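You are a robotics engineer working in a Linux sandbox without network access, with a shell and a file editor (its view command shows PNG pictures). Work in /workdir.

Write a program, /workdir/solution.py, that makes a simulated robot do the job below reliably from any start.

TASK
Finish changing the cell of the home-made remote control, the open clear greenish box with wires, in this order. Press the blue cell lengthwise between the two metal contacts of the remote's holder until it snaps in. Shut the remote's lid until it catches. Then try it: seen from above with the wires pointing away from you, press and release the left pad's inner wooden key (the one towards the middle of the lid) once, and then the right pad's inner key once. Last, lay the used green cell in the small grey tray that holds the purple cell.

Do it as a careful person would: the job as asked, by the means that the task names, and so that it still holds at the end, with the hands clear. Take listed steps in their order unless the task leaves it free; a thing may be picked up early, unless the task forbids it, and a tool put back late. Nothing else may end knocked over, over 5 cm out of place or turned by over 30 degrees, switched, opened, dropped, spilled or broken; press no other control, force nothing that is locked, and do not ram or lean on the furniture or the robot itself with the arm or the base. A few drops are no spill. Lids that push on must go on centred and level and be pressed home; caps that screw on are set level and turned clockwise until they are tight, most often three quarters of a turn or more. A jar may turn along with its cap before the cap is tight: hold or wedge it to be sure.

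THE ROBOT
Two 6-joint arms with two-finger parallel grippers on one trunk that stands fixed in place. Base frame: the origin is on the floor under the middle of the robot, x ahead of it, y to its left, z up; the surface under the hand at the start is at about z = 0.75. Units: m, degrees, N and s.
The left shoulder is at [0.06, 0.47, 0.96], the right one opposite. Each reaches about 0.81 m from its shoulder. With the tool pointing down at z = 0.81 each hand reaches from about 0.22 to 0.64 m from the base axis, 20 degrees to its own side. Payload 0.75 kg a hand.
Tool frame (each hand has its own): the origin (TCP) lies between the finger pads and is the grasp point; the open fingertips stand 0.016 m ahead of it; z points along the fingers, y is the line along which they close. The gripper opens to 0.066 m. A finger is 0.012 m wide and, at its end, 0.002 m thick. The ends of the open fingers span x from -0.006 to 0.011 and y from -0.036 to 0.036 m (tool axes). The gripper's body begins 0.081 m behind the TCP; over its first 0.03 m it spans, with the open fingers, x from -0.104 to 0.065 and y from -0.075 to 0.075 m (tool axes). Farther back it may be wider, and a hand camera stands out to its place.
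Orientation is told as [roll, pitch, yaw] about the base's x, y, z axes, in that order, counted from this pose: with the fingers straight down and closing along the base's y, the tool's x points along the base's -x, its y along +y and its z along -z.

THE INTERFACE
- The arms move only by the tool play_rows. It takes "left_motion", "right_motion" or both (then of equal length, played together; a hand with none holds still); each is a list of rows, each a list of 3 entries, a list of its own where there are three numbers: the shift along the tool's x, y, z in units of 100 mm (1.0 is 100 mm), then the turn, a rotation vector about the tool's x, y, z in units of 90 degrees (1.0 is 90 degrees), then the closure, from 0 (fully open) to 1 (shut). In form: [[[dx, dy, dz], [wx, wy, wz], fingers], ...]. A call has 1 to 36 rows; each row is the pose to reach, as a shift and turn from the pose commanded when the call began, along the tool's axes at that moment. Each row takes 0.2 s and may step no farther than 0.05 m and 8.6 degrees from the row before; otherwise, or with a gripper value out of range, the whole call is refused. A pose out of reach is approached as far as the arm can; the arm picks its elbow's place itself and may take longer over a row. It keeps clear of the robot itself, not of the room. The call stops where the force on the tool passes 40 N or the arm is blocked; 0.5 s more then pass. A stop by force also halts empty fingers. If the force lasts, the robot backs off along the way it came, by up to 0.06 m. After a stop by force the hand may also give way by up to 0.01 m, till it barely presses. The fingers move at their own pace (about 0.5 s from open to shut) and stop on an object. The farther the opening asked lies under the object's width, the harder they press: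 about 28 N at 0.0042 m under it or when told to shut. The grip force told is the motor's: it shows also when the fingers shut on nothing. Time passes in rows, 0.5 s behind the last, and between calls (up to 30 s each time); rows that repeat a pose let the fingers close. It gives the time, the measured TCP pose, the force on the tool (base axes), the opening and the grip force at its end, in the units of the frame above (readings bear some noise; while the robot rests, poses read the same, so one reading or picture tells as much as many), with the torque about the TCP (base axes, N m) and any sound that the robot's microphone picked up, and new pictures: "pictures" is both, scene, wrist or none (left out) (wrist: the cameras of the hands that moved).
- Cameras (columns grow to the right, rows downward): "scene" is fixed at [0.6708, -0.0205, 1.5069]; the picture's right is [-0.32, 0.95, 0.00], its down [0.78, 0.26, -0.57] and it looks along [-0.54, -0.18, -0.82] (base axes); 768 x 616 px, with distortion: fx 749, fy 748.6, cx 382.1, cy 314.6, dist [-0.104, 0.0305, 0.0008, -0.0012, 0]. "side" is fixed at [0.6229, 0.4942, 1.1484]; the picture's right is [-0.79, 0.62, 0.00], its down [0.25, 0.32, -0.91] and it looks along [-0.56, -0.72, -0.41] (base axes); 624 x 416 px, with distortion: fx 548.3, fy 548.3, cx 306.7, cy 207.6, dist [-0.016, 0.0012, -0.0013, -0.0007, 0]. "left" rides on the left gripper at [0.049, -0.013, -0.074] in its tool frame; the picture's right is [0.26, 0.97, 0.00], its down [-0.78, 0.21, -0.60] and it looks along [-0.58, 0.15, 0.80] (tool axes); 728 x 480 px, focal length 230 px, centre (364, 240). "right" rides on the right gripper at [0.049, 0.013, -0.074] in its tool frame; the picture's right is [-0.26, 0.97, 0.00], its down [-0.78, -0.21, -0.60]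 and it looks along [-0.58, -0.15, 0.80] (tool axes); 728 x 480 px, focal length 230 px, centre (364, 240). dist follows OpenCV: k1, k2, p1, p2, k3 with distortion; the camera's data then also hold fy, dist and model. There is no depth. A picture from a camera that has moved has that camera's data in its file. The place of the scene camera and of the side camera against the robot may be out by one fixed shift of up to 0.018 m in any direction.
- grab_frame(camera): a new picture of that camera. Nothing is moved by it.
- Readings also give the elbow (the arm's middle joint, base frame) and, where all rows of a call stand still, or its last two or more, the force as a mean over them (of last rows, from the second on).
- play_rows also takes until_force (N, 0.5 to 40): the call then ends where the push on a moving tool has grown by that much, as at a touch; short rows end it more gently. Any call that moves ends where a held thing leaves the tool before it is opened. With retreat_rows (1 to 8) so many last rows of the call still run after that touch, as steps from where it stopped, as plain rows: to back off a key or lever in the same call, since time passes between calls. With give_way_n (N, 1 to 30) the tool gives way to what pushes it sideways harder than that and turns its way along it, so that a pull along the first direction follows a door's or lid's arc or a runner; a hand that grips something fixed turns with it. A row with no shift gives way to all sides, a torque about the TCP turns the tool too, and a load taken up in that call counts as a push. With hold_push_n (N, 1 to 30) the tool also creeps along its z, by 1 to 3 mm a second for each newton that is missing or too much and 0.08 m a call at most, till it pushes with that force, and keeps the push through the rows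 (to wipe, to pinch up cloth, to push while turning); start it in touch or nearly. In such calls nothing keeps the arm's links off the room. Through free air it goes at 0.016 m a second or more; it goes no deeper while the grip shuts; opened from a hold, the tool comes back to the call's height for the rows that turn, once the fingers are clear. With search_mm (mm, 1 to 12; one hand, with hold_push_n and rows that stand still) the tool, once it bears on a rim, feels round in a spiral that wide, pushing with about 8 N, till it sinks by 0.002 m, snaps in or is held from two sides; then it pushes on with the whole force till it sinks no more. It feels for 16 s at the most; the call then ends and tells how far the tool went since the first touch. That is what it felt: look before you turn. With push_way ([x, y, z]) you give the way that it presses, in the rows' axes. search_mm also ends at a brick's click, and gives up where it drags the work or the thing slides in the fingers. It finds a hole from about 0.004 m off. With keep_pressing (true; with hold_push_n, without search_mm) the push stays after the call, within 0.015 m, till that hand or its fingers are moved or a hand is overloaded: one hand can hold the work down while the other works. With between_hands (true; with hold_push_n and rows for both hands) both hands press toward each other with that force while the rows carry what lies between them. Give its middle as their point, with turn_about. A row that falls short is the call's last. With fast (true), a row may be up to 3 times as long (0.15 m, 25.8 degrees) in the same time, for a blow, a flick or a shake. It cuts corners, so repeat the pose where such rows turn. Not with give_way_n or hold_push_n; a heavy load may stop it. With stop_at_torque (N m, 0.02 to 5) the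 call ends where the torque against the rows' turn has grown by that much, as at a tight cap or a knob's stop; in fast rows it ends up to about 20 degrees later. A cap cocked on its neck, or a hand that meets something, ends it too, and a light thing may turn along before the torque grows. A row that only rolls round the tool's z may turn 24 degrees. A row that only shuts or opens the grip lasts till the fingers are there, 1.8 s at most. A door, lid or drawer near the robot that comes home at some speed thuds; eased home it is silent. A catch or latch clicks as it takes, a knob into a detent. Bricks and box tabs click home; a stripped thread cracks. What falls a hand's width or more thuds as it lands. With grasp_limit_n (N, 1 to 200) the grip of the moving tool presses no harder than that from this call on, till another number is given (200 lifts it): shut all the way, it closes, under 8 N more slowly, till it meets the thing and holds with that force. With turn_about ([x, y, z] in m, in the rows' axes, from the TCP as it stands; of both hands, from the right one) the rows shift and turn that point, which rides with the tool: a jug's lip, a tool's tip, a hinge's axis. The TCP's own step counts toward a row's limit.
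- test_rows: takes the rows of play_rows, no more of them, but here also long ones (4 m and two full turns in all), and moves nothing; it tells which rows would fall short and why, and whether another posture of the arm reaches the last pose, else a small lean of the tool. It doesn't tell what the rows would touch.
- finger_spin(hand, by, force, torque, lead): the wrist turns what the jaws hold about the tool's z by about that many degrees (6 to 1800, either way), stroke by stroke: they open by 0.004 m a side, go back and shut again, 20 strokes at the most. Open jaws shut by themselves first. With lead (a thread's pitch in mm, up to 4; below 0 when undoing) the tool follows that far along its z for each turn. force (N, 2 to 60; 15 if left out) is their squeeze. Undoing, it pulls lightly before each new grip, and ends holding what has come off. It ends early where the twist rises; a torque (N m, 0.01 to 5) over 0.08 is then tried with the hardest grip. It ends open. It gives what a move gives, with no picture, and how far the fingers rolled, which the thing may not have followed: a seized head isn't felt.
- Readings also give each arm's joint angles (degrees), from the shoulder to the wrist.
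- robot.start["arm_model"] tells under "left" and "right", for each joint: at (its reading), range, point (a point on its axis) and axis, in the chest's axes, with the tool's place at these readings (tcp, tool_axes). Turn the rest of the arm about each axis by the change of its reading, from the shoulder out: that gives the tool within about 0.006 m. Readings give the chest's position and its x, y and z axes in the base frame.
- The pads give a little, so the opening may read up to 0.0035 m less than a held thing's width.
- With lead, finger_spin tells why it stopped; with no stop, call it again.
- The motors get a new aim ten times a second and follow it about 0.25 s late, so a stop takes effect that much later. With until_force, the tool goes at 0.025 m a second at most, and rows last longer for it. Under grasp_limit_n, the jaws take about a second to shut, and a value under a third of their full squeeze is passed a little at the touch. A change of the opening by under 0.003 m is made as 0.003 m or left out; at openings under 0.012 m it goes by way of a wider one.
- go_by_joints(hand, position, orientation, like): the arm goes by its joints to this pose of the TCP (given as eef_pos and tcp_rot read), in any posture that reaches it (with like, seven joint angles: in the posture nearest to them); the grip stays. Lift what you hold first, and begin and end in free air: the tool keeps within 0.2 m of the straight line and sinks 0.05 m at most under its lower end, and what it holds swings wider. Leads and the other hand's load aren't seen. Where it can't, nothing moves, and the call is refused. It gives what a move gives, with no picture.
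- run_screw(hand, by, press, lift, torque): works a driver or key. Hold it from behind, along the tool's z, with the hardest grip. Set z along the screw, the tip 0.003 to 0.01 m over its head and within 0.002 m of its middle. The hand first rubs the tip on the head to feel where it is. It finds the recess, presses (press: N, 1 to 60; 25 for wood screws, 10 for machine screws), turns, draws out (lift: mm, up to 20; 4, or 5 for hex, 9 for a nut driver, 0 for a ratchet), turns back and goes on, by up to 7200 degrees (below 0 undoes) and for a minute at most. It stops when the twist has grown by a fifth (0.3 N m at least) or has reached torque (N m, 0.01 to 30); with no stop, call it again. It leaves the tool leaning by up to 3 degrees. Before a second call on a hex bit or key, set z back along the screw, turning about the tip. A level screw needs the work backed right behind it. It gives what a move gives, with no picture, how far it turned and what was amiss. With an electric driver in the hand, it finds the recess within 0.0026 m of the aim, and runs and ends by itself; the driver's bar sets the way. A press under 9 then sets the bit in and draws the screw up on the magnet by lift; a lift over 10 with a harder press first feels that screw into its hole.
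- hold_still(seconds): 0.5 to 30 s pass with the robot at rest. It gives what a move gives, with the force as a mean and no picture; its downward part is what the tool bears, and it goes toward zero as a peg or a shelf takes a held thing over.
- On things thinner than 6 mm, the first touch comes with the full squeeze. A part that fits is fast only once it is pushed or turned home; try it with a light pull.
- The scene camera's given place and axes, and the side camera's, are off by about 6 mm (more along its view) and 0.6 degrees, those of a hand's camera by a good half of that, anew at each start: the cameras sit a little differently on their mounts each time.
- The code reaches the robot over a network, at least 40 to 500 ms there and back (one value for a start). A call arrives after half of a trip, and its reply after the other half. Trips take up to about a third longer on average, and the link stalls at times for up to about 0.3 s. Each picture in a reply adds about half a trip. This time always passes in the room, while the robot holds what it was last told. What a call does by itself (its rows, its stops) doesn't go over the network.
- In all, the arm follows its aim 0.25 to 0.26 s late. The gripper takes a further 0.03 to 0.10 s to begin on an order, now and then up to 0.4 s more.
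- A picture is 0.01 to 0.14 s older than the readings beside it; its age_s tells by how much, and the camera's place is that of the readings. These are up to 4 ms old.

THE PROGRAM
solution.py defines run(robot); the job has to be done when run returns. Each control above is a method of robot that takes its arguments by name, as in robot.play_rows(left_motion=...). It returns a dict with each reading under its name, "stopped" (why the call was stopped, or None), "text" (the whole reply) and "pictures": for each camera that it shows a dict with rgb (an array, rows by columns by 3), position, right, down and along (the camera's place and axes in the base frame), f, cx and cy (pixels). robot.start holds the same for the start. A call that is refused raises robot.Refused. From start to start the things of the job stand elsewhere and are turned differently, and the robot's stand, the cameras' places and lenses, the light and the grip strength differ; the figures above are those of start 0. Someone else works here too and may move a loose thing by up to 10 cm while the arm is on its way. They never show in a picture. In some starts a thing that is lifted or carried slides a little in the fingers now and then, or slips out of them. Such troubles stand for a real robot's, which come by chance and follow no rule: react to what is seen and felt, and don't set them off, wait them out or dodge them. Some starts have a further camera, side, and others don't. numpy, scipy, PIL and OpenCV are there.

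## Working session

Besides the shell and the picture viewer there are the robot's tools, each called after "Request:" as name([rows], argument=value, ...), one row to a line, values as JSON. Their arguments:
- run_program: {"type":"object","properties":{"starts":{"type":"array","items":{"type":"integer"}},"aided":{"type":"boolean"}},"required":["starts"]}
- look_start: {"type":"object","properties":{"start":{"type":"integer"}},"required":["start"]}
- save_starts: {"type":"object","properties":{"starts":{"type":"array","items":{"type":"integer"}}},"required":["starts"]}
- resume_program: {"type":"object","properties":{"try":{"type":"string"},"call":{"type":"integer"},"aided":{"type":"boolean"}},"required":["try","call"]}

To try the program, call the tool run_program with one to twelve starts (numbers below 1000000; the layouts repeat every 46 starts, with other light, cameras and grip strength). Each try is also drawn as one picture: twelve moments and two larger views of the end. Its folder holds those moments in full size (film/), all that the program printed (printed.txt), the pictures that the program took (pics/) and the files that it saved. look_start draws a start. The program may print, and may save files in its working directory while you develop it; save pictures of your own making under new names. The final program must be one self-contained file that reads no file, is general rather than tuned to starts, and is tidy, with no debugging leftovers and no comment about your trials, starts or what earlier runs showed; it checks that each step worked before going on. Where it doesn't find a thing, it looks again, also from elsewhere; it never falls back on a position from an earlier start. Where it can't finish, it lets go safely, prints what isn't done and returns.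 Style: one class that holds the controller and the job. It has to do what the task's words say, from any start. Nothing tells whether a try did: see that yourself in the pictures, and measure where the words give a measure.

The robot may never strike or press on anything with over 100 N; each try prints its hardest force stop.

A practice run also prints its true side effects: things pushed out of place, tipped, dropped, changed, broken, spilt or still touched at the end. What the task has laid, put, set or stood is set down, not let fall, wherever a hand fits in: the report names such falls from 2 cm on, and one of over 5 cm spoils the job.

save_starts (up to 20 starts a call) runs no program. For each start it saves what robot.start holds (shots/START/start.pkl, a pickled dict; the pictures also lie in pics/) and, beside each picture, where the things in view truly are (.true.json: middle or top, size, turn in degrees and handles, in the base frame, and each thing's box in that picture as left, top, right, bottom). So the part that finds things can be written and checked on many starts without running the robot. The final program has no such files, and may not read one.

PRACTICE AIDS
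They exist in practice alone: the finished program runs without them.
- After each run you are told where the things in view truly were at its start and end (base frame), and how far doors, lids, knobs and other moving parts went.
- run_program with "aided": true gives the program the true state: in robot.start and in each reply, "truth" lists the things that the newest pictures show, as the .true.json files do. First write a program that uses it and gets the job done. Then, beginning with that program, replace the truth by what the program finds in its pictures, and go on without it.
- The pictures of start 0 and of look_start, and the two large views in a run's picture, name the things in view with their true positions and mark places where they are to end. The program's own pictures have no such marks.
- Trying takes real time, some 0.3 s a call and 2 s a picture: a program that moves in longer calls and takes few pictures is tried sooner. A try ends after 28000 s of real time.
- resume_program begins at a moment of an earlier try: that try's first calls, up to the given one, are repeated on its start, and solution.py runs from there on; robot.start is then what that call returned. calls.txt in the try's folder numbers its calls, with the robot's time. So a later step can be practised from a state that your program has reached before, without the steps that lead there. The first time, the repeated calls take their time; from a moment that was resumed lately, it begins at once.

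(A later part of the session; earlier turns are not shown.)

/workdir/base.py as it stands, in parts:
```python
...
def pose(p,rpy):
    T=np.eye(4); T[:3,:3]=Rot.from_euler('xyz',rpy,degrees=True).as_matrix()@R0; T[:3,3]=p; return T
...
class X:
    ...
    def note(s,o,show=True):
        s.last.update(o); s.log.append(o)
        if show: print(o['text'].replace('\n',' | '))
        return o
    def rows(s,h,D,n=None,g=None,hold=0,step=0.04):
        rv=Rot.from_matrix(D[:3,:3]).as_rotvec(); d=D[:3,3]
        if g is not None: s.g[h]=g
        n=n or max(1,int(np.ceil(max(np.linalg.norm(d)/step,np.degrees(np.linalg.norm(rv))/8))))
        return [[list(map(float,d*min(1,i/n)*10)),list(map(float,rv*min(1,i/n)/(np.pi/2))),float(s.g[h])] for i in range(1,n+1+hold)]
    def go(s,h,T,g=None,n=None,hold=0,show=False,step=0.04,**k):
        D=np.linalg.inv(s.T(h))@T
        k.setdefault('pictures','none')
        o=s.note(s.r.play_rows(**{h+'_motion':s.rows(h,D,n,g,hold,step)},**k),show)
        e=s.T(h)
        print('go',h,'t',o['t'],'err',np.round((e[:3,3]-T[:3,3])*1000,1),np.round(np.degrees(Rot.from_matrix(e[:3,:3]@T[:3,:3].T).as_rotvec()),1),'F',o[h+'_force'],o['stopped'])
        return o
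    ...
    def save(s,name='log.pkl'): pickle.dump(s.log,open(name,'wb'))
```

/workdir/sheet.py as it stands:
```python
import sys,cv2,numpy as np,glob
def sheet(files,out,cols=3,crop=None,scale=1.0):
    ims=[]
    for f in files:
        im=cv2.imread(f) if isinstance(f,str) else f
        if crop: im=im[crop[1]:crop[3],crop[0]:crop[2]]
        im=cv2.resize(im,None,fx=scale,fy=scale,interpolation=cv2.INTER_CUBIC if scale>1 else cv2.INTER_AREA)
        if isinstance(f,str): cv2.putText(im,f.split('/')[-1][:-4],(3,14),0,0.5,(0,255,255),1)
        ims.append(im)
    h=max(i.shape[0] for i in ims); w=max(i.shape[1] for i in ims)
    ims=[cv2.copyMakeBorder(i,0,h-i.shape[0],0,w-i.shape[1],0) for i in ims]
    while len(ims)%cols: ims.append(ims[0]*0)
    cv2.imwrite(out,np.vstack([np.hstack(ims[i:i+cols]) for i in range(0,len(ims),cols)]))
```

View /workdir/v/a.png

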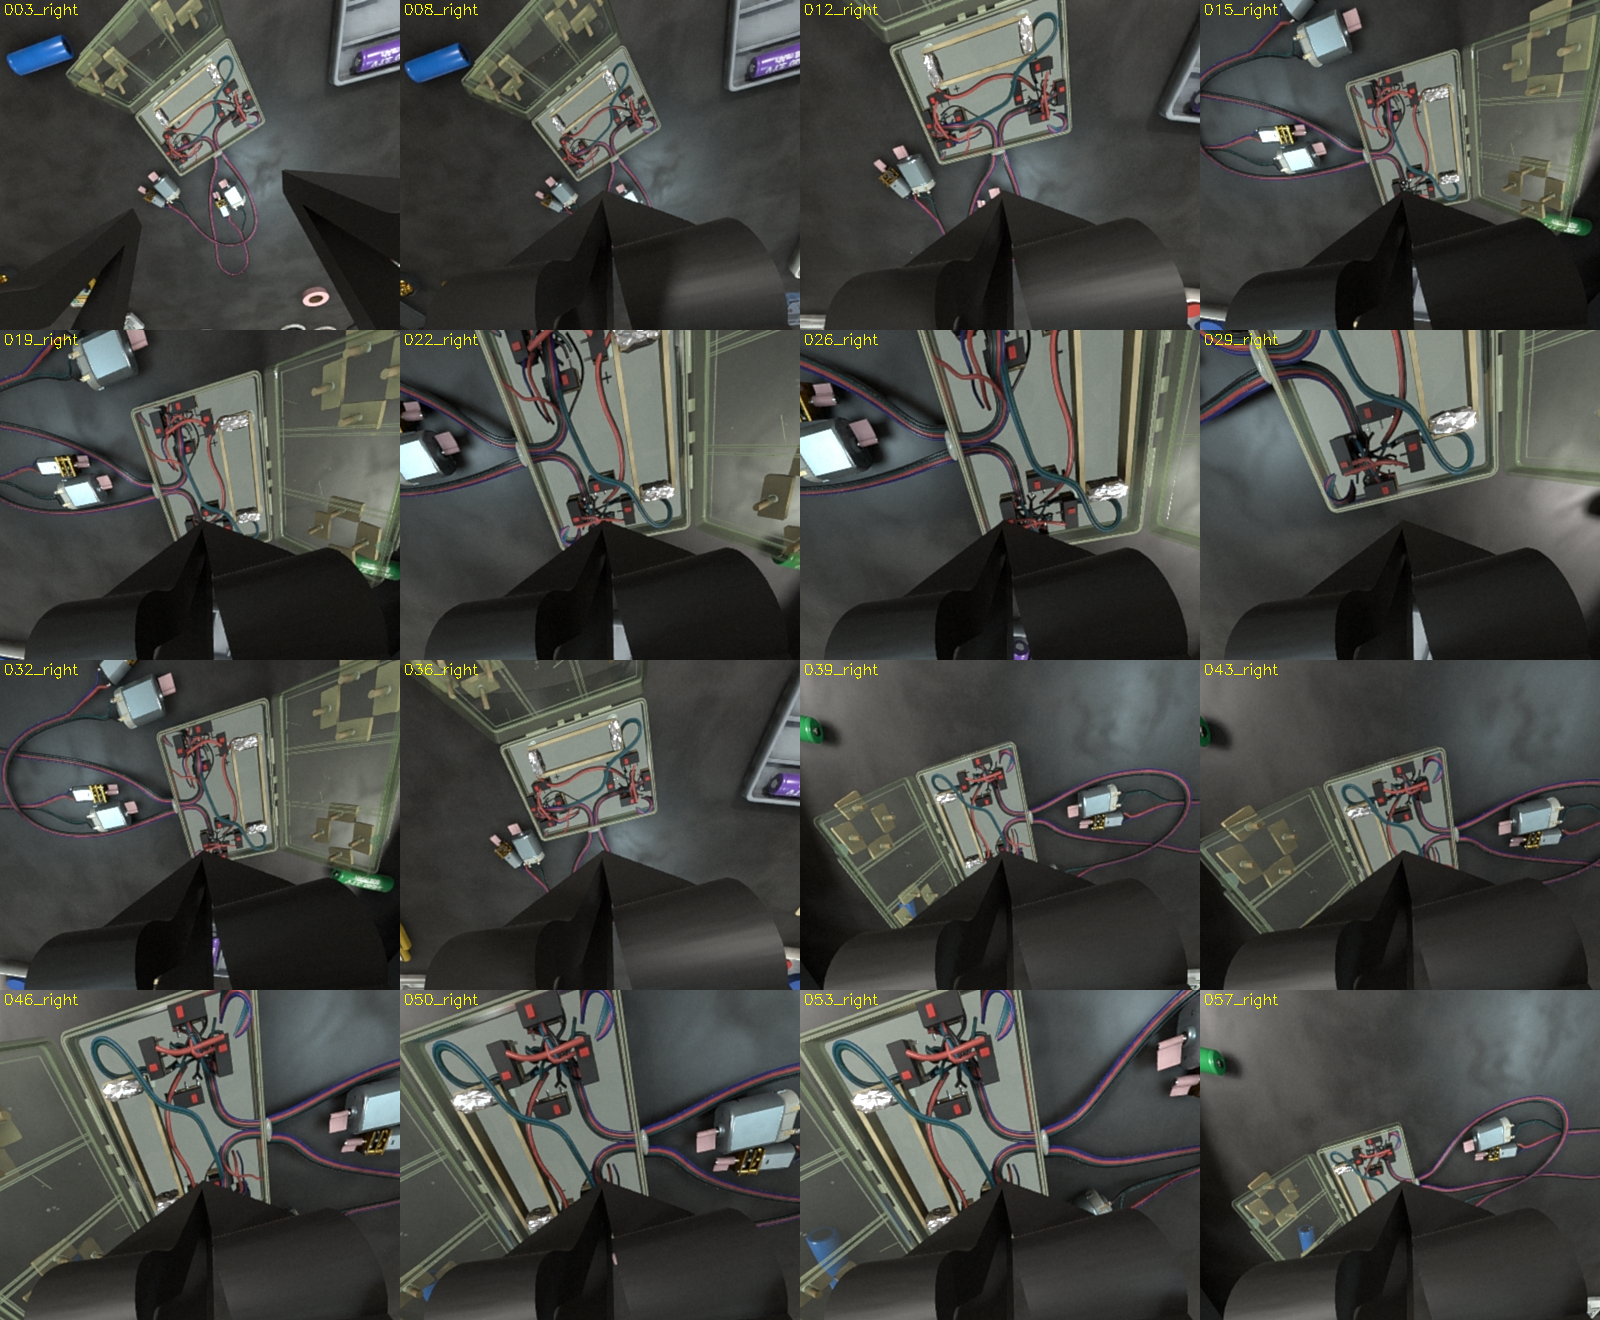

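```bash
cd /workdir; python3 -c "
from sheet import *
d='runs/003_start0/pics/'
a=cv2.resize(cv2.imread(d+'012_right.png')[0:180,240:450],None,fx=4,fy=4,interpolation=cv2.INTER_CUBIC)
b=cv2.resize(cv2.imread(d+'026_right.png')[0:240,270:540],None,fx=3,fy=3,interpolation=cv2.INTER_CUBIC)
c=cv2.resize(cv2.imread(d+'050_right.png')[0:240,150:420],None,fx=3,fy=3,interpolation=cv2.INTER_CUBIC)
e=cv2.resize(cv2.imread(d+'019_right.png')[20:260,290:560],None,fx=3,fy=3,interpolation=cv2.INTER_CUBIC)
sheet([a,b,c,e],'v/a.png',2)"
```

```text
(no output)
```

View /workdir/v/a.png

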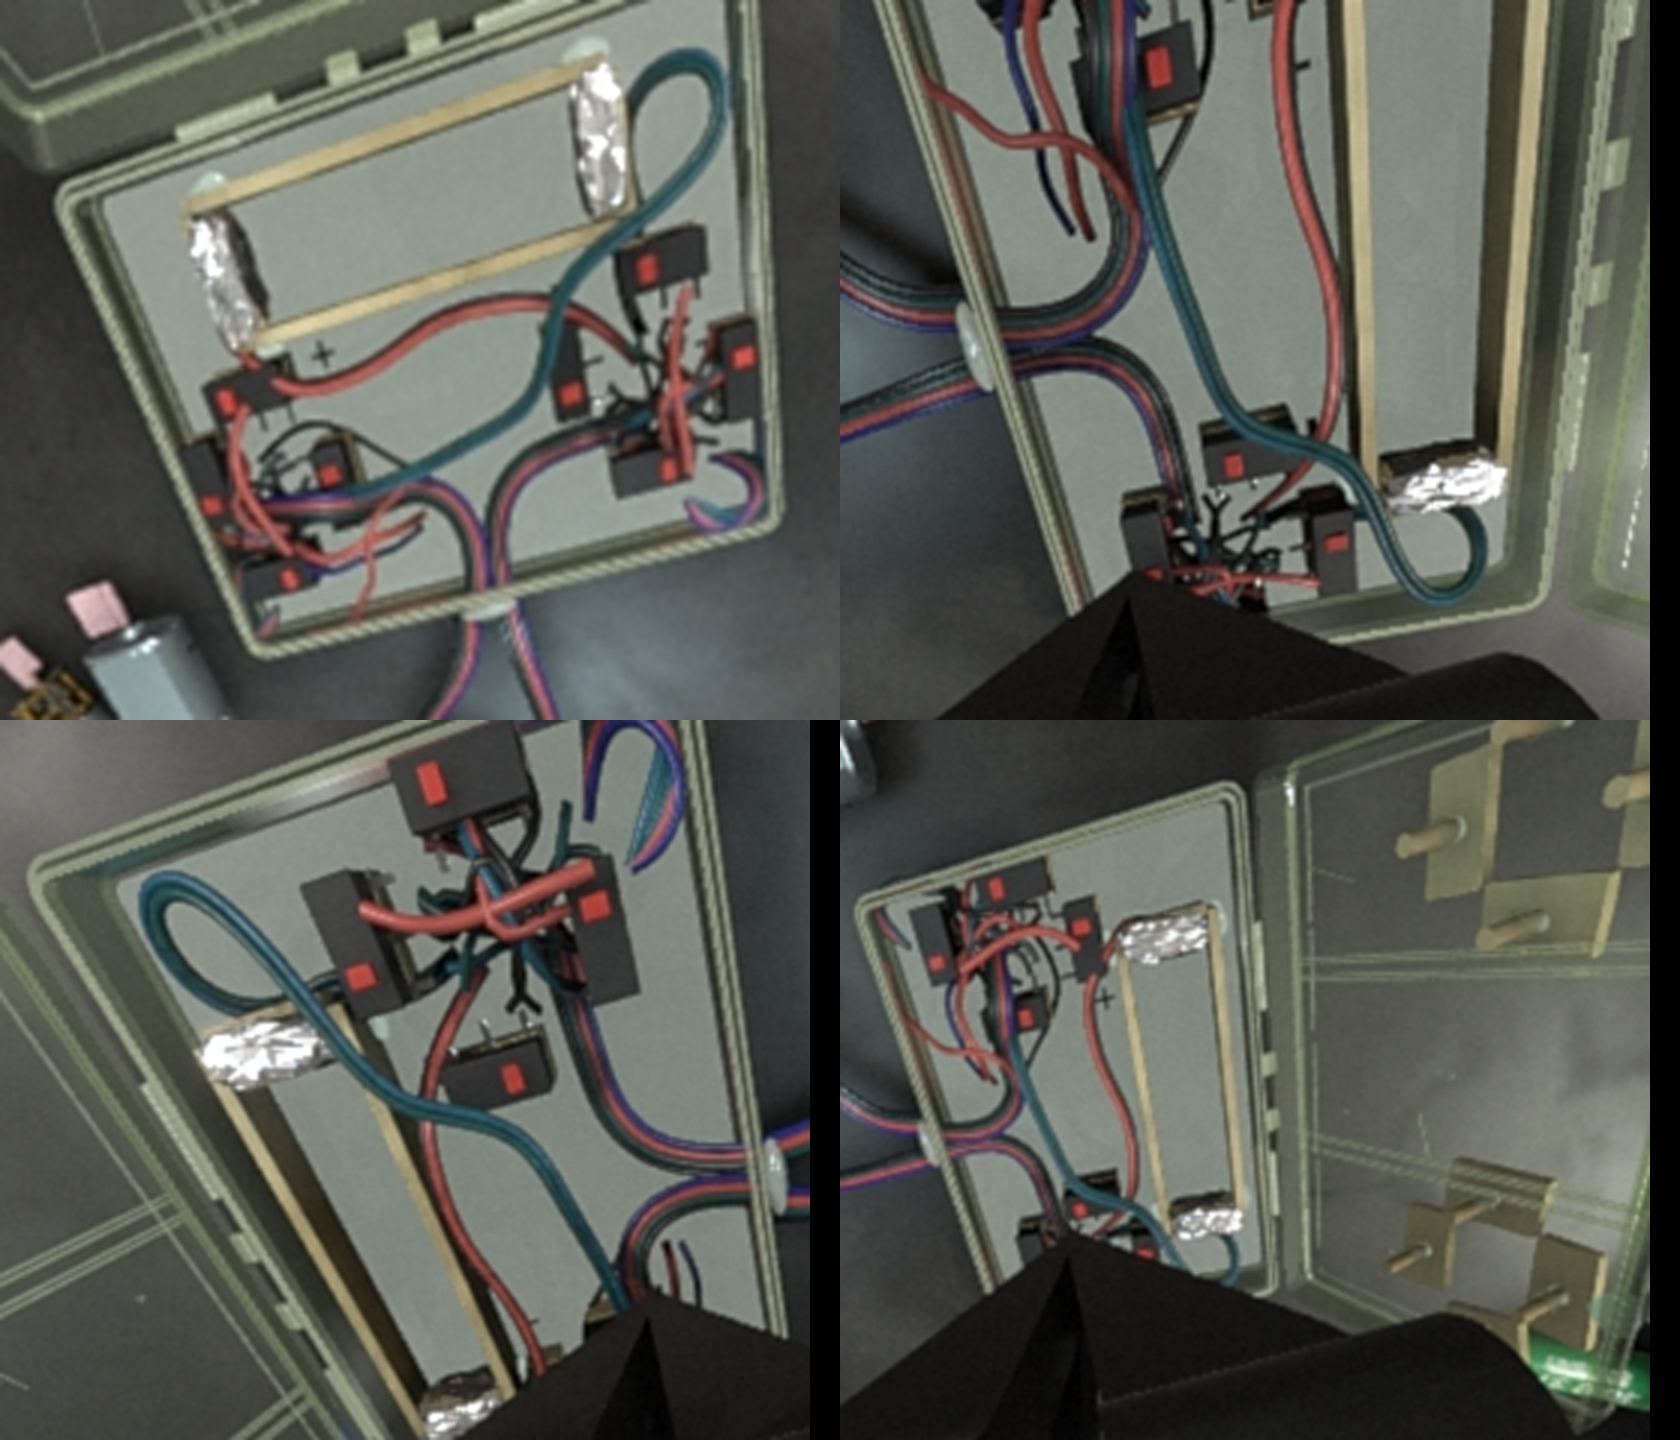

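```bash
cd /workdir; cat >> base.py <<'E'
class Kin:
    def __init__(s,st,h):
        m=st['arm_model'][h]; k=[i for i in range(7) if m['range'][i][0]!=m['range'][i][1]]; s.k=k
        s.at=np.radians(np.array(m['at'])[k]); s.rng=np.radians(np.array(m['range'])[k])
        c=np.array(st['chest position']); s.p=np.array(m['point'])[k]+c; a=np.array(m['axis'])[k]; s.a=a/np.linalg.norm(a,axis=1)[:,None]
        s.T0=np.eye(4); s.T0[:3,:3]=Rot.from_matrix(np.array(m['tool_axes']).T).as_matrix(); s.T0[:3,3]=np.array(m['tcp'])+c
    def fk(s,q,jac=False):
        T=np.eye(4); A=[];P=[]
        for a,p,d in zip(s.a,s.p,q-s.at):
            A.append(T[:3,:3]@a); P.append(T[:3,:3]@p+T[:3,3])
            E=np.eye(4); E[:3,:3]=cv2.Rodrigues(a*d)[0]; E[:3,3]=p-E[:3,:3]@p; T=T@E
        T=T@s.T0
        if jac:
            A=np.array(A); return T,np.vstack([np.cross(A,T[:3,3]-np.array(P)).T,A.T])
        return T
    def ik(s,T,q):
        q=q.copy()
        for i in range(30):
            C,J=s.fk(q,True); e=np.r_[T[:3,3]-C[:3,3],Rot.from_matrix(T[:3,:3]@C[:3,:3].T).as_rotvec()]
            d=np.linalg.solve(J.T@J+1e-6*np.eye(6),J.T@e); q+=d*min(1,0.4/(np.abs(d).max()+1e-12))
            if np.abs(d).max()<1e-7: break
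        return q
    def q(s,o,h): return np.radians(np.array(o[h+'_joint angles'])[s.k])
E
cat > e2.py <<'E'
def run(robot):
    x=X(robot); h='right'; K=Kin(robot.start,h)
    x.go('left',pose([0.3,0.3,1.0],[0,0,0]))
    C=pose([0.40,-0.06,0.89],[0,0,20])
    o=x.note(robot.go_by_joints(hand=h,position=[0.40,-0.06,0.89],orientation=[0,0,20]))
    rec=[]
    def cmd(T,tag,pic=False,**k):
        nonlocal C
        D=np.linalg.inv(C)@T
        o=x.note(robot.play_rows(right_motion=x.rows(h,D,**k),pictures='wrist' if pic else 'none'),False); C=T
        rec.append((tag,C.copy(),o))
    cmd(C,'hold'); cmd(C,'hold',hold=10)
    q0=K.ik(C,K.q(x.last,h))
    for j in range(6):
        for d in [0.4,0.8,1.2,1.6,2.0,2.4,2.0,1.6,1.2,0.8,0.4,0,-0.4,-0.8,-1.2,-1.6,-2.0,-2.4,-1.6,-0.8,0]:
            q=q0.copy(); q[j]+=np.radians(d); cmd(K.fk(q),(j,d),pic=abs(d)==2.4)
        cmd(C,'hold',hold=10)
    pickle.dump((robot.start,rec),open('rec.pkl','wb'))
    for p,r in [([0.3,-0.14,0.84],[0,0,-90]),([0.3,-0.16,0.80],[0,0,-90]),([0.3,-0.19,0.79],[0,0,-90]),([0.3,-0.22,0.78],[0,0,-90]),([0.3,-0.17,0.85],[0,0,0]),([0.32,-0.17,0.80],[0,0,0]),([0.3,-0.17,0.85],[0,0,90]),([0.3,-0.18,0.79],[0,0,90]),([0.3,-0.15,0.79],[0,0,90]),([0.3,-0.15,0.9],[0,0,90])]:
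        x.go(h,pose(p,r)); x.go(h,pose(p,r),pictures='wrist')
    x.save()
E
cat base.py e2.py > solution.py
```

```text
(no output)
```

Request:
run_program(starts=[0], aided=true)

```text
start 0: the program ran to its end; ended at 158 s after 156 calls; force stops 0; side effects: none; picture: runs/004_start0/film.png
truly, at the start (base frame, m): remote control middle [0.376, -0.056, 0.76], turned -71.0 degrees; remote control lid middle [0.318, -0.076, 0.792], turned to 120.2 degrees (shut 0.0, open 125.0); left pad inner key middle [0.305, -0.062, 0.795], slid to -0.0 (shut 0.0, open 0.002); right pad inner key middle [0.318, -0.1, 0.797], slid to -0.0 (shut 0.0, open 0.002); lithium cell middle [0.243, -0.008, 0.757], turned -6.0 degrees; cell tray top [0.34, 0.1, 0.753], turned -90.0 degrees; wire snippet middle [0.41, -0.379, 0.751], turned -70.0 degrees; left pad forward key middle [0.294, -0.051, 0.808], slid to -0.0 (shut 0.0, open 0.002); left pad outer key middle [0.295, -0.036, 0.797], slid to -0.0 (shut 0.0, open 0.002); spare motor middle [0.385, -0.41, 0.758], turned -30.0 degrees; lithium cell middle [0.364, 0.1, 0.761], turned -89.0 degrees; brass tip cleaner middle [0.525, -0.415, 0.761], turned -90.0 degrees; cell tray middle [0.34, 0.1, 0.757], turned -90.0 degrees; solder coil middle [0.44, -0.44, 0.754], turned -90.0 degrees; test button middle [0.581, -0.342, 0.765], slid to -0.0 (shut 0.0, open 0.002); left pad reverse key middle [0.306, -0.047, 0.785], slid to -0.0 (shut 0.0, open 0.002)
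truly, at the end (base frame, m): remote control middle [0.391, -0.041, 0.76], turned -62.0 degrees; remote control lid middle [0.334, -0.07, 0.79], turned to 125.0 degrees (shut 0.0, open 125.0); left pad inner key middle [0.319, -0.058, 0.793], slid to -0.0 (shut 0.0, open 0.002); right pad inner key middle [0.337, -0.094, 0.794], slid to -0.0 (shut 0.0, open 0.002); lithium cell middle [0.243, -0.008, 0.757], turned -6.0 degrees; cell tray top [0.34, 0.1, 0.753], turned -90.0 degrees; right pad forward key middle [0.336, -0.109, 0.805], slid to -0.0 (shut 0.0, open 0.002); right pad outer key middle [0.349, -0.116, 0.794], slid to -0.0 (shut 0.0, open 0.002); left pad forward key middle [0.305, -0.05, 0.804], slid to -0.0 (shut 0.0, open 0.002); right pad reverse key middle [0.35, -0.101, 0.783], slid to -0.0 (shut 0.0, open 0.002); lithium cell middle [0.3, -0.17, 0.757], turned -90.0 degrees; left pad outer key middle [0.305, -0.033, 0.794], slid to -0.0 (shut 0.0, open 0.002); left pad reverse key middle [0.319, -0.042, 0.782], slid to -0.0 (shut 0.0, open 0.002); near gear motor flag middle [0.433, -0.14, 0.755], turned to 0.0 degrees (shut 0.0, open 360.0); near small motor flag middle [0.435, -0.11, 0.758], turned to -0.0 degrees (shut 0.0, open 360.0); near small motor middle [0.44, -0.108, 0.758], turned 112.0 degrees
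truly, parts that move: remote control lid turns from 0 (shut) to 125 (open) degrees: 120.2 at the start, 120.2 to 125 on the way, 125 at the end; left pad inner key slides from 0 (shut) to 2 (open) mm: -0 at the start, -0 to -0 on the way, -0 at the end; right pad inner key slides from 0 (shut) to 2 (open) mm: -0 at the start, -0 to -0 on the way, -0 at the end; left pad forward key slides from 0 (shut) to 2 (open) mm: -0 at the start, -0 to -0 on the way, -0 at the end; left pad outer key slides from 0 (shut) to 2 (open) mm: -0 at the start, -0 to -0 on the way, -0 at the end; test button slides from 0 (shut) to 2 (open) mm: -0 at the start, -0 to -0 on the way, -0 at the end; left pad reverse key slides from 0 (shut) to 2 (open) mm: -0 at the start, -0 to -0 on the way, -0 at the end; near gear motor flag turns from 0 (shut) to 360 (open) degrees: 0 at the start, 0 to 0 on the way, 0 at the end
go left t 1.8 err [ 1.1 -3.3 -3.2] [ 0.1  0.5 -0.1] F [9.5, -7.9, 4.3] None
t: 3.2 | left_eef_pos: [0.3006, 0.299, 0.9961] | left_tcp_rot: [-0.2, 0.5, 0.1] | left_force: [9.2, -6.8, 1.7] | left_torque: [0.23, 0.13, 0.04] | left_opening: 0.066 | left_grip_force: 0.1 | left_joint angles: [35.1, -10.4, 0.0, 113.9, 0.5, 76.8, 35.0] | left_elbow: [0.0642, 0.4667, 1.266] | right_eef_pos: [0.3978, -0.0652, 0.8834] | right_tcp_rot: [-0.5, 1.2, 19.9] | right_force: [-11.5, -15.9, 0.0] | right_torque: [-0.3, 0.23, 0.03] | right_opening: 0.066 | right_grip_force: 0.1 | right_joint angles: [50.1, 40.3, 0.0, 62.7, 0.2, 78.3, 30.1] | right_elbow: [0.2141, -0.2859, 1.1502] | chest position: [-0.0001, -0.0002, 0.9599] | chest axes: [[1.0, 0.0, 0.0], [0.0, 1.0, 0.0], [0.0, 0.0, 1.0]]
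go right t 135.4 err [ 2.2 -0.4 -6.5] [-0.9  0.5 -0.3] F [10.2, 12.8, -4.7] None
go right t 136.3 err [0.  0.2 0. ] [ 0.2 -0.3 -0. ] F [9.5, 11.9, -5.2] None
go right t 137.4 err [ 1.3  6.  15.2] [ 1.7 -1.2  0.1] F [1.2, 2.1, 6.2] None
go right t 138.2 err [-0.2 -0.7 -0.6] [-0.   0.2  0.2] F [-1.5, -1.5, 5.1] None
go right t 139.2 err [-3.2 -0.1 -9.5] [-1.2  0.9 -0.3] F [6.0, 9.0, -4.1] None
go right t 140.0 err [-1.4 -3.2 -3.5] [-0.1  0.2  0.4] F [8.0, 10.3, -6.4] None
go right t 140.9 err [-0.1  1.7 -0.5] [ 0.   0.1 -0.2] F [8.4, 9.3, -6.9] None
go right t 141.8 err [ 0.2 -0.7  0.6] [ 0.1 -0.  -0.2] F [8.3, 9.3, -8.3] None
go right t 145.0 err [-1.7 -5.6 -2.1] [-0.6  0.2 -0.3] F [3.8, 3.5, -6.2] None
go right t 145.8 err [0.5 1.  2.7] [ 0.2 -0.5  0.1] F [-2.2, -2.3, -6.2] None
go right t 146.9 err [-0.4  3.4 12.4] [ 1.1 -0.7  0.6] F [-7.7, -9.1, 4.3] None
go right t 147.8 err [ 1.1  1.  -1.2] [0.2 0.  0.2] F [-8.7, -9.0, 3.7] None
go right t 150.9 err [  2.   -1.  -12.1] [-1.2  0.7 -0.7] F [7.4, 7.8, -7.1] None
go right t 151.7 err [1.1 0.4 0.5] [ 0.2 -0.1 -0.1] F [9.6, 10.8, -5.8] None
go right t 152.8 err [ 0.7  3.5 14.7] [ 1.3 -0.9  0.3] F [1.2, 2.6, 6.2] None
go right t 153.9 err [-0.6 -2.  -2.8] [-0.2  0.2  0.2] F [-2.3, -2.8, 5.9] None
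go right t 154.8 err [ 1.4 -3.1 -0.4] [-0.1  0.  -0.1] F [-7.1, -10.7, 2.8] None
go right t 155.6 err [0.7 0.8 0. ] [-0.1  0.1 -0.1] F [-7.4, -11.0, 3.2] None
go right t 157.0 err [ -3.3  -1.5 -16.7] [-1.5  0.9 -0.1] F [1.5, -0.6, -9.0] None
go right t 157.8 err [-1.7  0.4  0.7] [-0.1 -0.   0.3] F [0.5, 0.6, -8.7] None
```

```bash
cd /workdir; cat > an2.py <<'E'
from base import *
np.set_printoptions(linewidth=200,suppress=True,precision=2)
st,rec=pickle.load(open('runs/004_start0/rec.pkl','rb')); h='right'; K=Kin(st,h)
q0=None
for tag,C,o in rec:
    qm=K.q(o,h); qc=K.ik(C,qm); T=pose(o[h+'_eef_pos'],o[h+'_tcp_rot']); F,J=K.fk(qm,True)
    if q0 is None: q0=qc
    tau=J.T@np.r_[o[h+'_force'],o[h+'_torque']]
    print(str(tag).ljust(10),np.degrees(qm-q0).round(1),'fkerr',((F[:3,3]-T[:3,3])*1e3).round(1),'tau',tau.round(1))
E
python3 an2.py | cut -c1-130 | awk '{gsub(/  +/," ");print}' | head -96; python3 -c "
from sheet import *
f=sorted(glob.glob('runs/004_start0/pics/*_right.png'))[-10:]
sheet([f[i] for i in (1,2,3,5,7,8)],'v/a.png',3,(214,0,514,280),1.7)"
```

```text
hold [-0.1 0.3 0.8 0.2 -0. -0.2] fkerr [-0.5 -0.2 -0.1] tau [-0.1 2.6 6.2 0. 4.1 -0. ]
hold [-0.1 0.4 0.6 0.2 -0. -0.2] fkerr [-0.3 -0. -0.2] tau [-0.4 1.8 4.9 -0.1 3.3 -0. ]
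(0, 0.4) [ 0.3 0.4 0.6 0.2 -0.1 0. ] fkerr [-0.3 0.2 -0.2] tau [-0.2 -1.8 -1.6 0. -0.3 0.1]
(0, 0.8) [ 0.6 0.4 0.7 0.2 -0.1 0. ] fkerr [-0.1 -0.6 -0.5] tau [-0.4 -1.2 -0.7 -0.1 0.1 -0. ]
(0, 1.2) [ 1. 0.4 0.7 0.2 -0.2 0. ] fkerr [-0.1 -0.2 -0.1] tau [-0.3 -1.6 -1.1 -0.1 -0. 0. ]
(0, 1.6) [ 1.4 0.4 0.8 0.2 -0.3 0. ] fkerr [ 0. -0.4 -0.8] tau [ 0.1 -1.6 -1.1 0.2 -0. 0. ]
(0, 2.0) [ 1.9 0.4 1. 0.2 -0.5 0. ] fkerr [-0.6 0.1 -0.5] tau [-0.4 -2.6 -3. -0. -1.2 0. ]
(0, 2.4) [ 2.2 0.4 0.9 0.2 -0.2 -0.1] fkerr [-0.3 -0.3 -0.6] tau [-0.2 1.1 4. -0. 3. 0. ]
(0, 2.0) [ 2.1 0.4 0.8 0.1 -0.2 -0.2] fkerr [ 0.2 -0.2 -0.2] tau [0.5 1.2 3.5 0.3 2.5 0.1]
(0, 1.6) [ 1.8 0.4 0.8 0.1 -0.2 -0.1] fkerr [ 0.1 -0.4 0. ] tau [ 0.6 -0.4 0.6 0.3 0.8 0. ]
(0, 1.2) [ 1.3 0.4 0.8 0.1 -0.1 -0.1] fkerr [-0.3 -0.3 0.1] tau [ 0.1 -0.5 1.1 0.1 1.4 0. ]
(0, 0.8) [ 0.9 0.5 0.7 0.1 -0.1 -0.1] fkerr [ 0.2 -0.5 -0.4] tau [-0. 2.1 5. 0.1 3.4 -0. ]
(0, 0.4) [ 0.6 0.5 0.7 0.1 -0.1 -0.1] fkerr [-0.2 -0.4 -0.2] tau [0.4 1.7 5.3 0.2 3.7 0. ]
(0, 0) [ 0.2 0.5 0.7 0.1 -0.1 -0.1] fkerr [-0.2 -0.8 -0.2] tau [ 0.3 0.1 1.4 0.2 1.2 -0. ]
(0, -0.4) [-0.3 0.5 0.6 0.1 -0.1 -0.1] fkerr [ 0.4 -0.3 0.2] tau [0.4 0.9 3.2 0.2 2.4 0. ]
(0, -0.8) [-0.6 0.5 0.6 0.1 -0.1 -0.1] fkerr [-0. -0.4 0.2] tau [ 0. -0.6 1.4 0.1 1.6 0. ]
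(0, -1.2) [-1. 0.6 0.6 0.1 -0.1 -0.1] fkerr [-0.2 -0.1 -0.4] tau [ 0.2 -0.3 1.2 0.1 1.3 0. ]
(0, -1.6) [-1.4 0.6 0.5 0.1 -0.1 -0.1] fkerr [-0.2 0.1 0.2] tau [ 0.7 -1.1 -0.5 0.4 0.3 0. ]
(0, -2.0) [-1.8 0.6 0.5 0.1 -0.1 -0.1] fkerr [-0.1 0. 0.2] tau [-0.1 -0.9 -0.3 0. 0.3 0. ]
(0, -2.4) [-2.2 0.6 0.5 0.1 -0.1 -0.1] fkerr [-0.1 -0. 0.3] tau [ 0.7 -1.1 -0.4 0.3 0.3 0. ]
(0, -1.6) [-1.7 0.6 0.6 0.1 -0.1 0. ] fkerr [-0.2 -0.3 -0. ] tau [-0.4 0.5 2.9 -0.1 2.4 -0. ]
(0, -0.8) [-0.9 0.6 0.6 0.1 -0.1 0. ] fkerr [ 0. -0.4 -0.1] tau [-0.4 -0.1 0.6 -0.1 0.5 0. ]
(0, 0) [-0.1 0.6 0.6 0.1 -0.1 0. ] fkerr [-0.6 -0.1 -0.1] tau [-0.5 0.7 3.5 -0.2 2.7 -0. ]
hold [-0.1 0.6 0.5 0.1 -0.1 0. ] fkerr [ 0.1 -0.3 0.3] tau [-0.2 1. 3.6 0.1 2.7 0.1]
(1, 0.4) [-0. 0.8 0.5 0.1 -0.1 0. ] fkerr [-0.5 -0. -0.3] tau [ 0.3 0.2 3. -0. 2.6 -0. ]
(1, 0.8) [-0. 1.3 0.5 -0. -0.1 0.1] fkerr [-0.3 -0.2 -0.1] tau [ 0. 1.2 4.1 0.1 2.9 -0. ]
(1, 1.2) [-0. 1.4 0.5 -0. -0.2 0.1] fkerr [-0.4 -0.2 -0.4] tau [-0.2 -2.8 -1.9 -0.2 -0.1 -0. ]
(1, 1.6) [-0. 1.8 0.5 -0. -0.2 0.1] fkerr [0. 0.1 0.2] tau [-0.3 -0.1 2.2 -0.2 1.8 -0. ]
(1, 2.0) [-0. 2.4 0.5 -0. -0. 0.1] fkerr [0.2 0.1 0.2] tau [-0.3 2.2 5.4 -0.1 3.6 -0. ]
(1, 2.4) [-0. 2.7 0.5 -0. -0. 0.1] fkerr [-0.1 -0.2 0.2] tau [-0.2 0.2 2.9 -0.1 2.7 0. ]
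(1, 2.0) [-0. 2.7 0.5 -0. -0. 0.1] fkerr [-0.2 -0.3 0.2] tau [ 0.5 1.5 4.2 0.2 2.8 -0. ]
(1, 1.6) [-0. 2.7 0.3 -0. -0. 0.1] fkerr [ 0.1 -0.3 0.5] tau [ 0.1 -1.4 -1.9 0. -0.8 -0. ]
(1, 1.2) [-0. 2.7 0.3 -0. 0.2 0.1] fkerr [-0.1 -0.1 0.4] tau [-0.5 2.2 3.1 -0.2 1.5 -0. ]
(1, 0.8) [-0. 2.7 0.3 -0. 0.2 0.1] fkerr [-0.3 0.1 0.2] tau [0.3 2.4 2.6 0.2 1. 0. ]
(1, 0.4) [-0. 2.7 0.3 0.1 0.1 0.1] fkerr [-0.3 0.1 0. ] tau [-0.5 -0. -3.2 -0.1 -2.6 0. ]
(1, 0) [-0. 2.7 0.2 0.1 0.3 0.1] fkerr [-0.3 -0. 0.2] tau [-0.5 3.5 2.3 -0.1 0.2 0. ]
(1, -0.4) [-0. 2.5 0.1 -0. 0.2 0.1] fkerr [-0.5 -0.2 -0.4] tau [ 0.1 -0.2 -5. -0.1 -4.2 -0. ]
(1, -0.8) [-0. 2.3 0.1 -0. 0.2 0.1] fkerr [-0.2 -0.3 -0.1] tau [-0.1 1.9 -1.7 -0.1 -2.7 -0. ]
(1, -1.2) [-0. 1.7 0.1 -0. 0.2 0.1] fkerr [-0.2 -0. 0.2] tau [ 0. 0.8 -3. -0.1 -3.2 -0. ]
(1, -1.6) [-0. 1.2 0.2 0.1 0.2 0.1] fkerr [-0.6 -0.2 -0.3] tau [-0.2 -0.5 -5.5 -0.1 -4.5 0. ]
(1, -2.0) [-0. 0.7 0.2 0.1 -0. 0.1] fkerr [-0.2 0.3 0.5] tau [ 0.1 -0.9 -6. -0. -4.7 -0. ]
(1, -2.4) [-0. 0.6 0.3 0.1 0.2 0.1] fkerr [-0.4 -0.1 -0.8] tau [ 0.2 2.6 -0.7 -0. -2.1 -0. ]
(1, -1.6) [-0. 0.5 0.4 0.1 -0.1 0.1] fkerr [-0.2 0. 0. ] tau [ 0. -1.5 -5.7 0. -4.1 0. ]
(1, -0.8) [-0. 0.5 0.5 -0. -0.1 0.1] fkerr [-0.2 0.1 0. ] tau [ 0.3 -2. -4.2 0. -2.6 0. ]
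(1, 0) [-0. 0.5 0.9 -0. -0.4 0.1] fkerr [ 0.1 -0.3 0.1] tau [-0.5 -2.7 -3.5 -0.1 -1.5 -0. ]
hold [-0. 0.5 1. -0. -0.5 0.1] fkerr [-0. -0.2 0.1] tau [-0. -1.6 -2.1 0.1 -0.8 0. ]
(2, 0.4) [-0. 0.5 1. 0.1 -0.2 0.1] fkerr [-0.2 -0.2 0.1] tau [ 0.2 -0.6 0.6 -0. 0.8 0. ]
(2, 0.8) [ 0.1 0.5 1. -0.1 -0.1 0.2] fkerr [-0.2 0. 0.3] tau [-0.5 -1.1 -0.2 -0.1 0.2 -0. ]
(2, 1.2) [ 0.1 0.5 1.2 -0.1 0.1 0.2] fkerr [-0.1 -0. 0.1] tau [-0.4 -1.2 0.4 -0.1 0.7 -0. ]
(2, 1.6) [ 0.1 0.5 1.8 -0.1 -0. 0.2] fkerr [-0.4 -0. 0.2] tau [ 0.1 -2.6 -2.5 0.1 -0.7 0. ]
(2, 2.0) [ 0.1 0.5 2.5 -0. -0.3 0.2] fkerr [-0.3 0.3 0.5] tau [ 0.2 -2.2 -2.5 0. -1. 0. ]
(2, 2.4) [ 0.1 0.6 3.2 -0. -0.4 0.1] fkerr [-0.6 -0.3 -0.7] tau [-0. -0.9 -1. -0.1 -0.4 -0. ]
(2, 2.0) [ 0.1 0.6 2.7 0.1 -0. 0.1] fkerr [-0.5 0.3 -0.2] tau [-0.1 2.7 5.7 0. 3.5 -0. ]
(2, 1.6) [-0. 0.6 2.4 0.1 -0.1 0.1] fkerr [ 0.1 -0.4 -0.2] tau [ 0.2 -0.2 1. 0.1 1.2 0. ]
(2, 1.2) [-0. 0.6 2. 0.1 -0. 0.1] fkerr [-0.2 -0.5 -0.4] tau [-0. 2.1 5.4 0. 3.4 -0. ]
(2, 0.8) [-0. 0.6 1.6 0.1 -0. 0.1] fkerr [ 0.2 -0.5 -0.4] tau [ 0.2 0.2 2. -0. 1.8 -0. ]
(2, 0.4) [-0. 0.6 1. 0.1 0.1 0.1] fkerr [ 0.1 -0.4 0.4] tau [0.3 2.1 5.6 0.1 3.7 0. ]
(2, 0) [-0. 0.6 0.9 -0. -0.1 0.1] fkerr [ 0.3 -0.4 0.5] tau [0.3 1.4 3.5 0. 2.7 0. ]
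(2, -0.4) [-0. 0.7 0.3 -0. -0.1 0. ] fkerr [ 0.2 -0.3 -0.3] tau [0.6 2.2 5.2 0.2 3.4 0. ]
(2, -0.8) [-0. 0.7 -0.1 -0. -0.2 0. ] fkerr [ 0. -0.6 -0.5] tau [-0.3 -1.5 -1.1 -0.1 -0. 0. ]
(2, -1.2) [-0. 0.7 -0.8 -0. -0. 0. ] fkerr [ 0.1 -0.4 -0. ] tau [-0.1 -1.3 -1.7 -0. -0.7 0.1]
(2, -1.6) [-0. 0.7 -1.5 -0. 0.6 0. ] fkerr [ 0.1 -0.5 -0. ] tau [0.5 2.4 5.8 0.3 3.9 0. ]
(2, -2.0) [-0. 0.7 -1.6 -0. 0.2 0. ] fkerr [-0. -0.4 0. ] tau [-0. -0.4 0.8 -0. 1.2 -0. ]
(2, -2.4) [-0. 0.8 -2.7 -0. 0.7 0. ] fkerr [-0.3 -0.4 -0.3] tau [ 0.7 1.1 4. 0.3 3.1 -0. ]
(2, -1.6) [-0. 0.8 -1.7 -0.1 0.2 0. ] fkerr [-0.3 -0. -0.3] tau [ 0. -1.9 -1.9 -0. -0.8 -0. ]
(2, -0.8) [-0. 0.8 -1. -0.1 0.1 0. ] fkerr [-0.2 0. 0.1] tau [ 0.2 -1.6 -2.4 0. -1.6 -0. ]
(2, 0) [-0. 0.8 0.1 -0.1 0.1 0. ] fkerr [-0.3 -0.2 -0. ] tau [ 0.5 -2.5 -3.2 0.2 -1.5 0. ]
hold [-0. 0.8 0.3 -0.1 0.1 0. ] fkerr [-0.3 0. 0.2] tau [ 0.1 -2. -2.6 0. -1.2 0. ]
(3, 0.4) [-0. 0.8 0.4 0.1 -0. 0. ] fkerr [-0.4 -0.1 -0.1] tau [-0.3 -2.7 -3.5 -0.2 -1.6 -0. ]
(3, 0.8) [-0. 0.8 0.4 0.4 -0. 0. ] fkerr [-0.2 0. -0.2] tau [-0.3 -1.7 -2.8 -0.2 -1.5 -0. ]
(3, 1.2) [-0. 0.8 0.4 0.9 -0. 0. ] fkerr [-0.5 0.3 0.4] tau [ 0.1 -0.6 -0.7 -0.1 -0.3 -0. ]
(3, 1.6) [-0. 0.8 0.5 1.3 -0. 0. ] fkerr [-0.5 0.2 -0.2] tau [-0.1 -0. 0.3 -0.2 0.3 -0. ]
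(3, 2.0) [-0. 0.8 0.4 1.6 -0. 0. ] fkerr [-0.3 0.3 0.1] tau [-0.3 1.2 2.7 -0.3 1.8 -0. ]
(3, 2.4) [-0. 0.8 0.4 2. -0. 0. ] fkerr [-0. 0.2 0.4] tau [-0. 0.9 2.6 -0.1 1.8 -0. ]
(3, 2.0) [-0. 0.8 0.4 2.2 -0. -0.1] fkerr [-0. 0.1 0.3] tau [ 0.2 -0.6 -1. 0. -0.5 0. ]
(3, 1.6) [-0. 0.8 0.4 2. -0. -0.1] fkerr [-0.2 0.1 0.4] tau [ 0.3 -1.2 -1.5 0.3 -0.6 0.1]
(3, 1.2) [-0. 0.8 0.5 1.3 -0. 0. ] fkerr [-0.7 -0.3 -0.1] tau [ 0.3 0.2 0.3 0.2 0.1 -0. ]
(3, 0.8) [-0.1 0.8 0.5 0.7 -0. 0.1] fkerr [ 0.1 -0.8 -0. ] tau [ 0.2 1.2 2.5 0.1 1.4 -0. ]
(3, 0.4) [-0.1 0.8 0.4 0.5 -0. 0.1] fkerr [ 0.7 -0.3 0.5] tau [-0.3 -2. -3.3 0. -1.8 -0. ]
(3, 0) [-0.1 0.8 0.5 0.5 -0. 0. ] fkerr [ 0.1 -0.4 0.3] tau [-0.1 -1.9 -3.2 0.1 -1.7 0.1]
(3, -0.4) [-0. 0.8 0.6 -0.5 -0.1 0. ] fkerr [-0.1 0. 0.3] tau [0.1 1. 2.9 0.2 2. 0. ]
(3, -0.8) [-0. 0.8 0.6 -0.5 -0.1 0. ] fkerr [-0.2 0. 0.3] tau [0.6 1.5 3.1 0.4 2. 0.1]
(3, -1.2) [-0. 0.8 0.6 -1.1 -0.1 0.1] fkerr [-0.2 0.2 0.2] tau [-0.2 1.4 2.8 0. 1.7 0. ]
(3, -1.6) [-0. 0.9 0.6 -1.2 -0. -0.1] fkerr [-0.5 -0.1 -0.8] tau [ 0.1 -1.3 -1.1 0.2 -0.2 0.1]
(3, -2.0) [-0. 0.9 0.6 -1.7 -0.1 -0.2] fkerr [-0.3 -0.2 -0.6] tau [0. 0.2 1.5 0.2 1.4 0.1]
(3, -2.4) [-0. 0.9 0.4 -2.3 -0. -0.2] fkerr [-0.3 0.3 -0.3] tau [-0.1 2.5 5.4 0.2 3.4 -0. ]
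(3, -1.6) [-0. 0.9 0.4 -2.1 -0. -0.2] fkerr [-0.3 0.2 -0. ] tau [-0.6 0.2 1.3 -0.3 1.1 -0.1]
(3, -0.8) [-0. 0.9 0.4 -1. 0.1 0. ] fkerr [-0.2 -0.1 -0.1] tau [-0.3 1.2 3.5 -0.2 2.3 -0. ]
(3, 0) [-0. 0.9 0.4 -0. 0.2 -0.1] fkerr [-0.5 -0. -0.3] tau [ 0. 0.9 1.8 -0.1 1.1 0. ]
hold [-0. 0.9 0.4 -0. 0.1 -0.1] fkerr [-0.2 0.2 -0.1] tau [-0.1 -0.1 0.2 -0.1 0.3 0. ]
(4, 0.4) [-0. 0.9 0.5 -0. 0.1 -0.1] fkerr [-0.3 -0.1 -0.2] tau [-0.2 -1.9 -3.2 -0. -2. -0. ]
(4, 0.8) [-0. 0.9 0.6 -0. 0.5 -0.1] fkerr [-0.2 -0.1 -0.1] tau [ 0.1 1. 2. -0.1 1.1 0. ]
(4, 1.2) [-0. 0.9 0.7 -0. 0.9 -0.1] fkerr [-0.2 -0.3 -0.3] tau [0.7 0.9 1.9 0.2 1. 0. ]
(4, 1.6) [-0. 0.9 0.7 0.1 1.1 -0.1] fkerr [-0.5 0.2 -0.1] tau [0.1 0.6 1.1 0.1 0.4 0. ]
(4, 2.0) [-0. 0.9 0.6 0.1 1.8 -0.1] fkerr [-0.3 0.2 0.1] tau [ 0. 1.6 3.7 -0.1 2.3 -0. ]
(4, 2.4) [-0. 0.9 0.6 0.1 1.8 -0.1] fkerr [-0.3 0.3 0.1] tau [ 0.4 -0.4 -0.1 0.2 -0.1 0. ]
```

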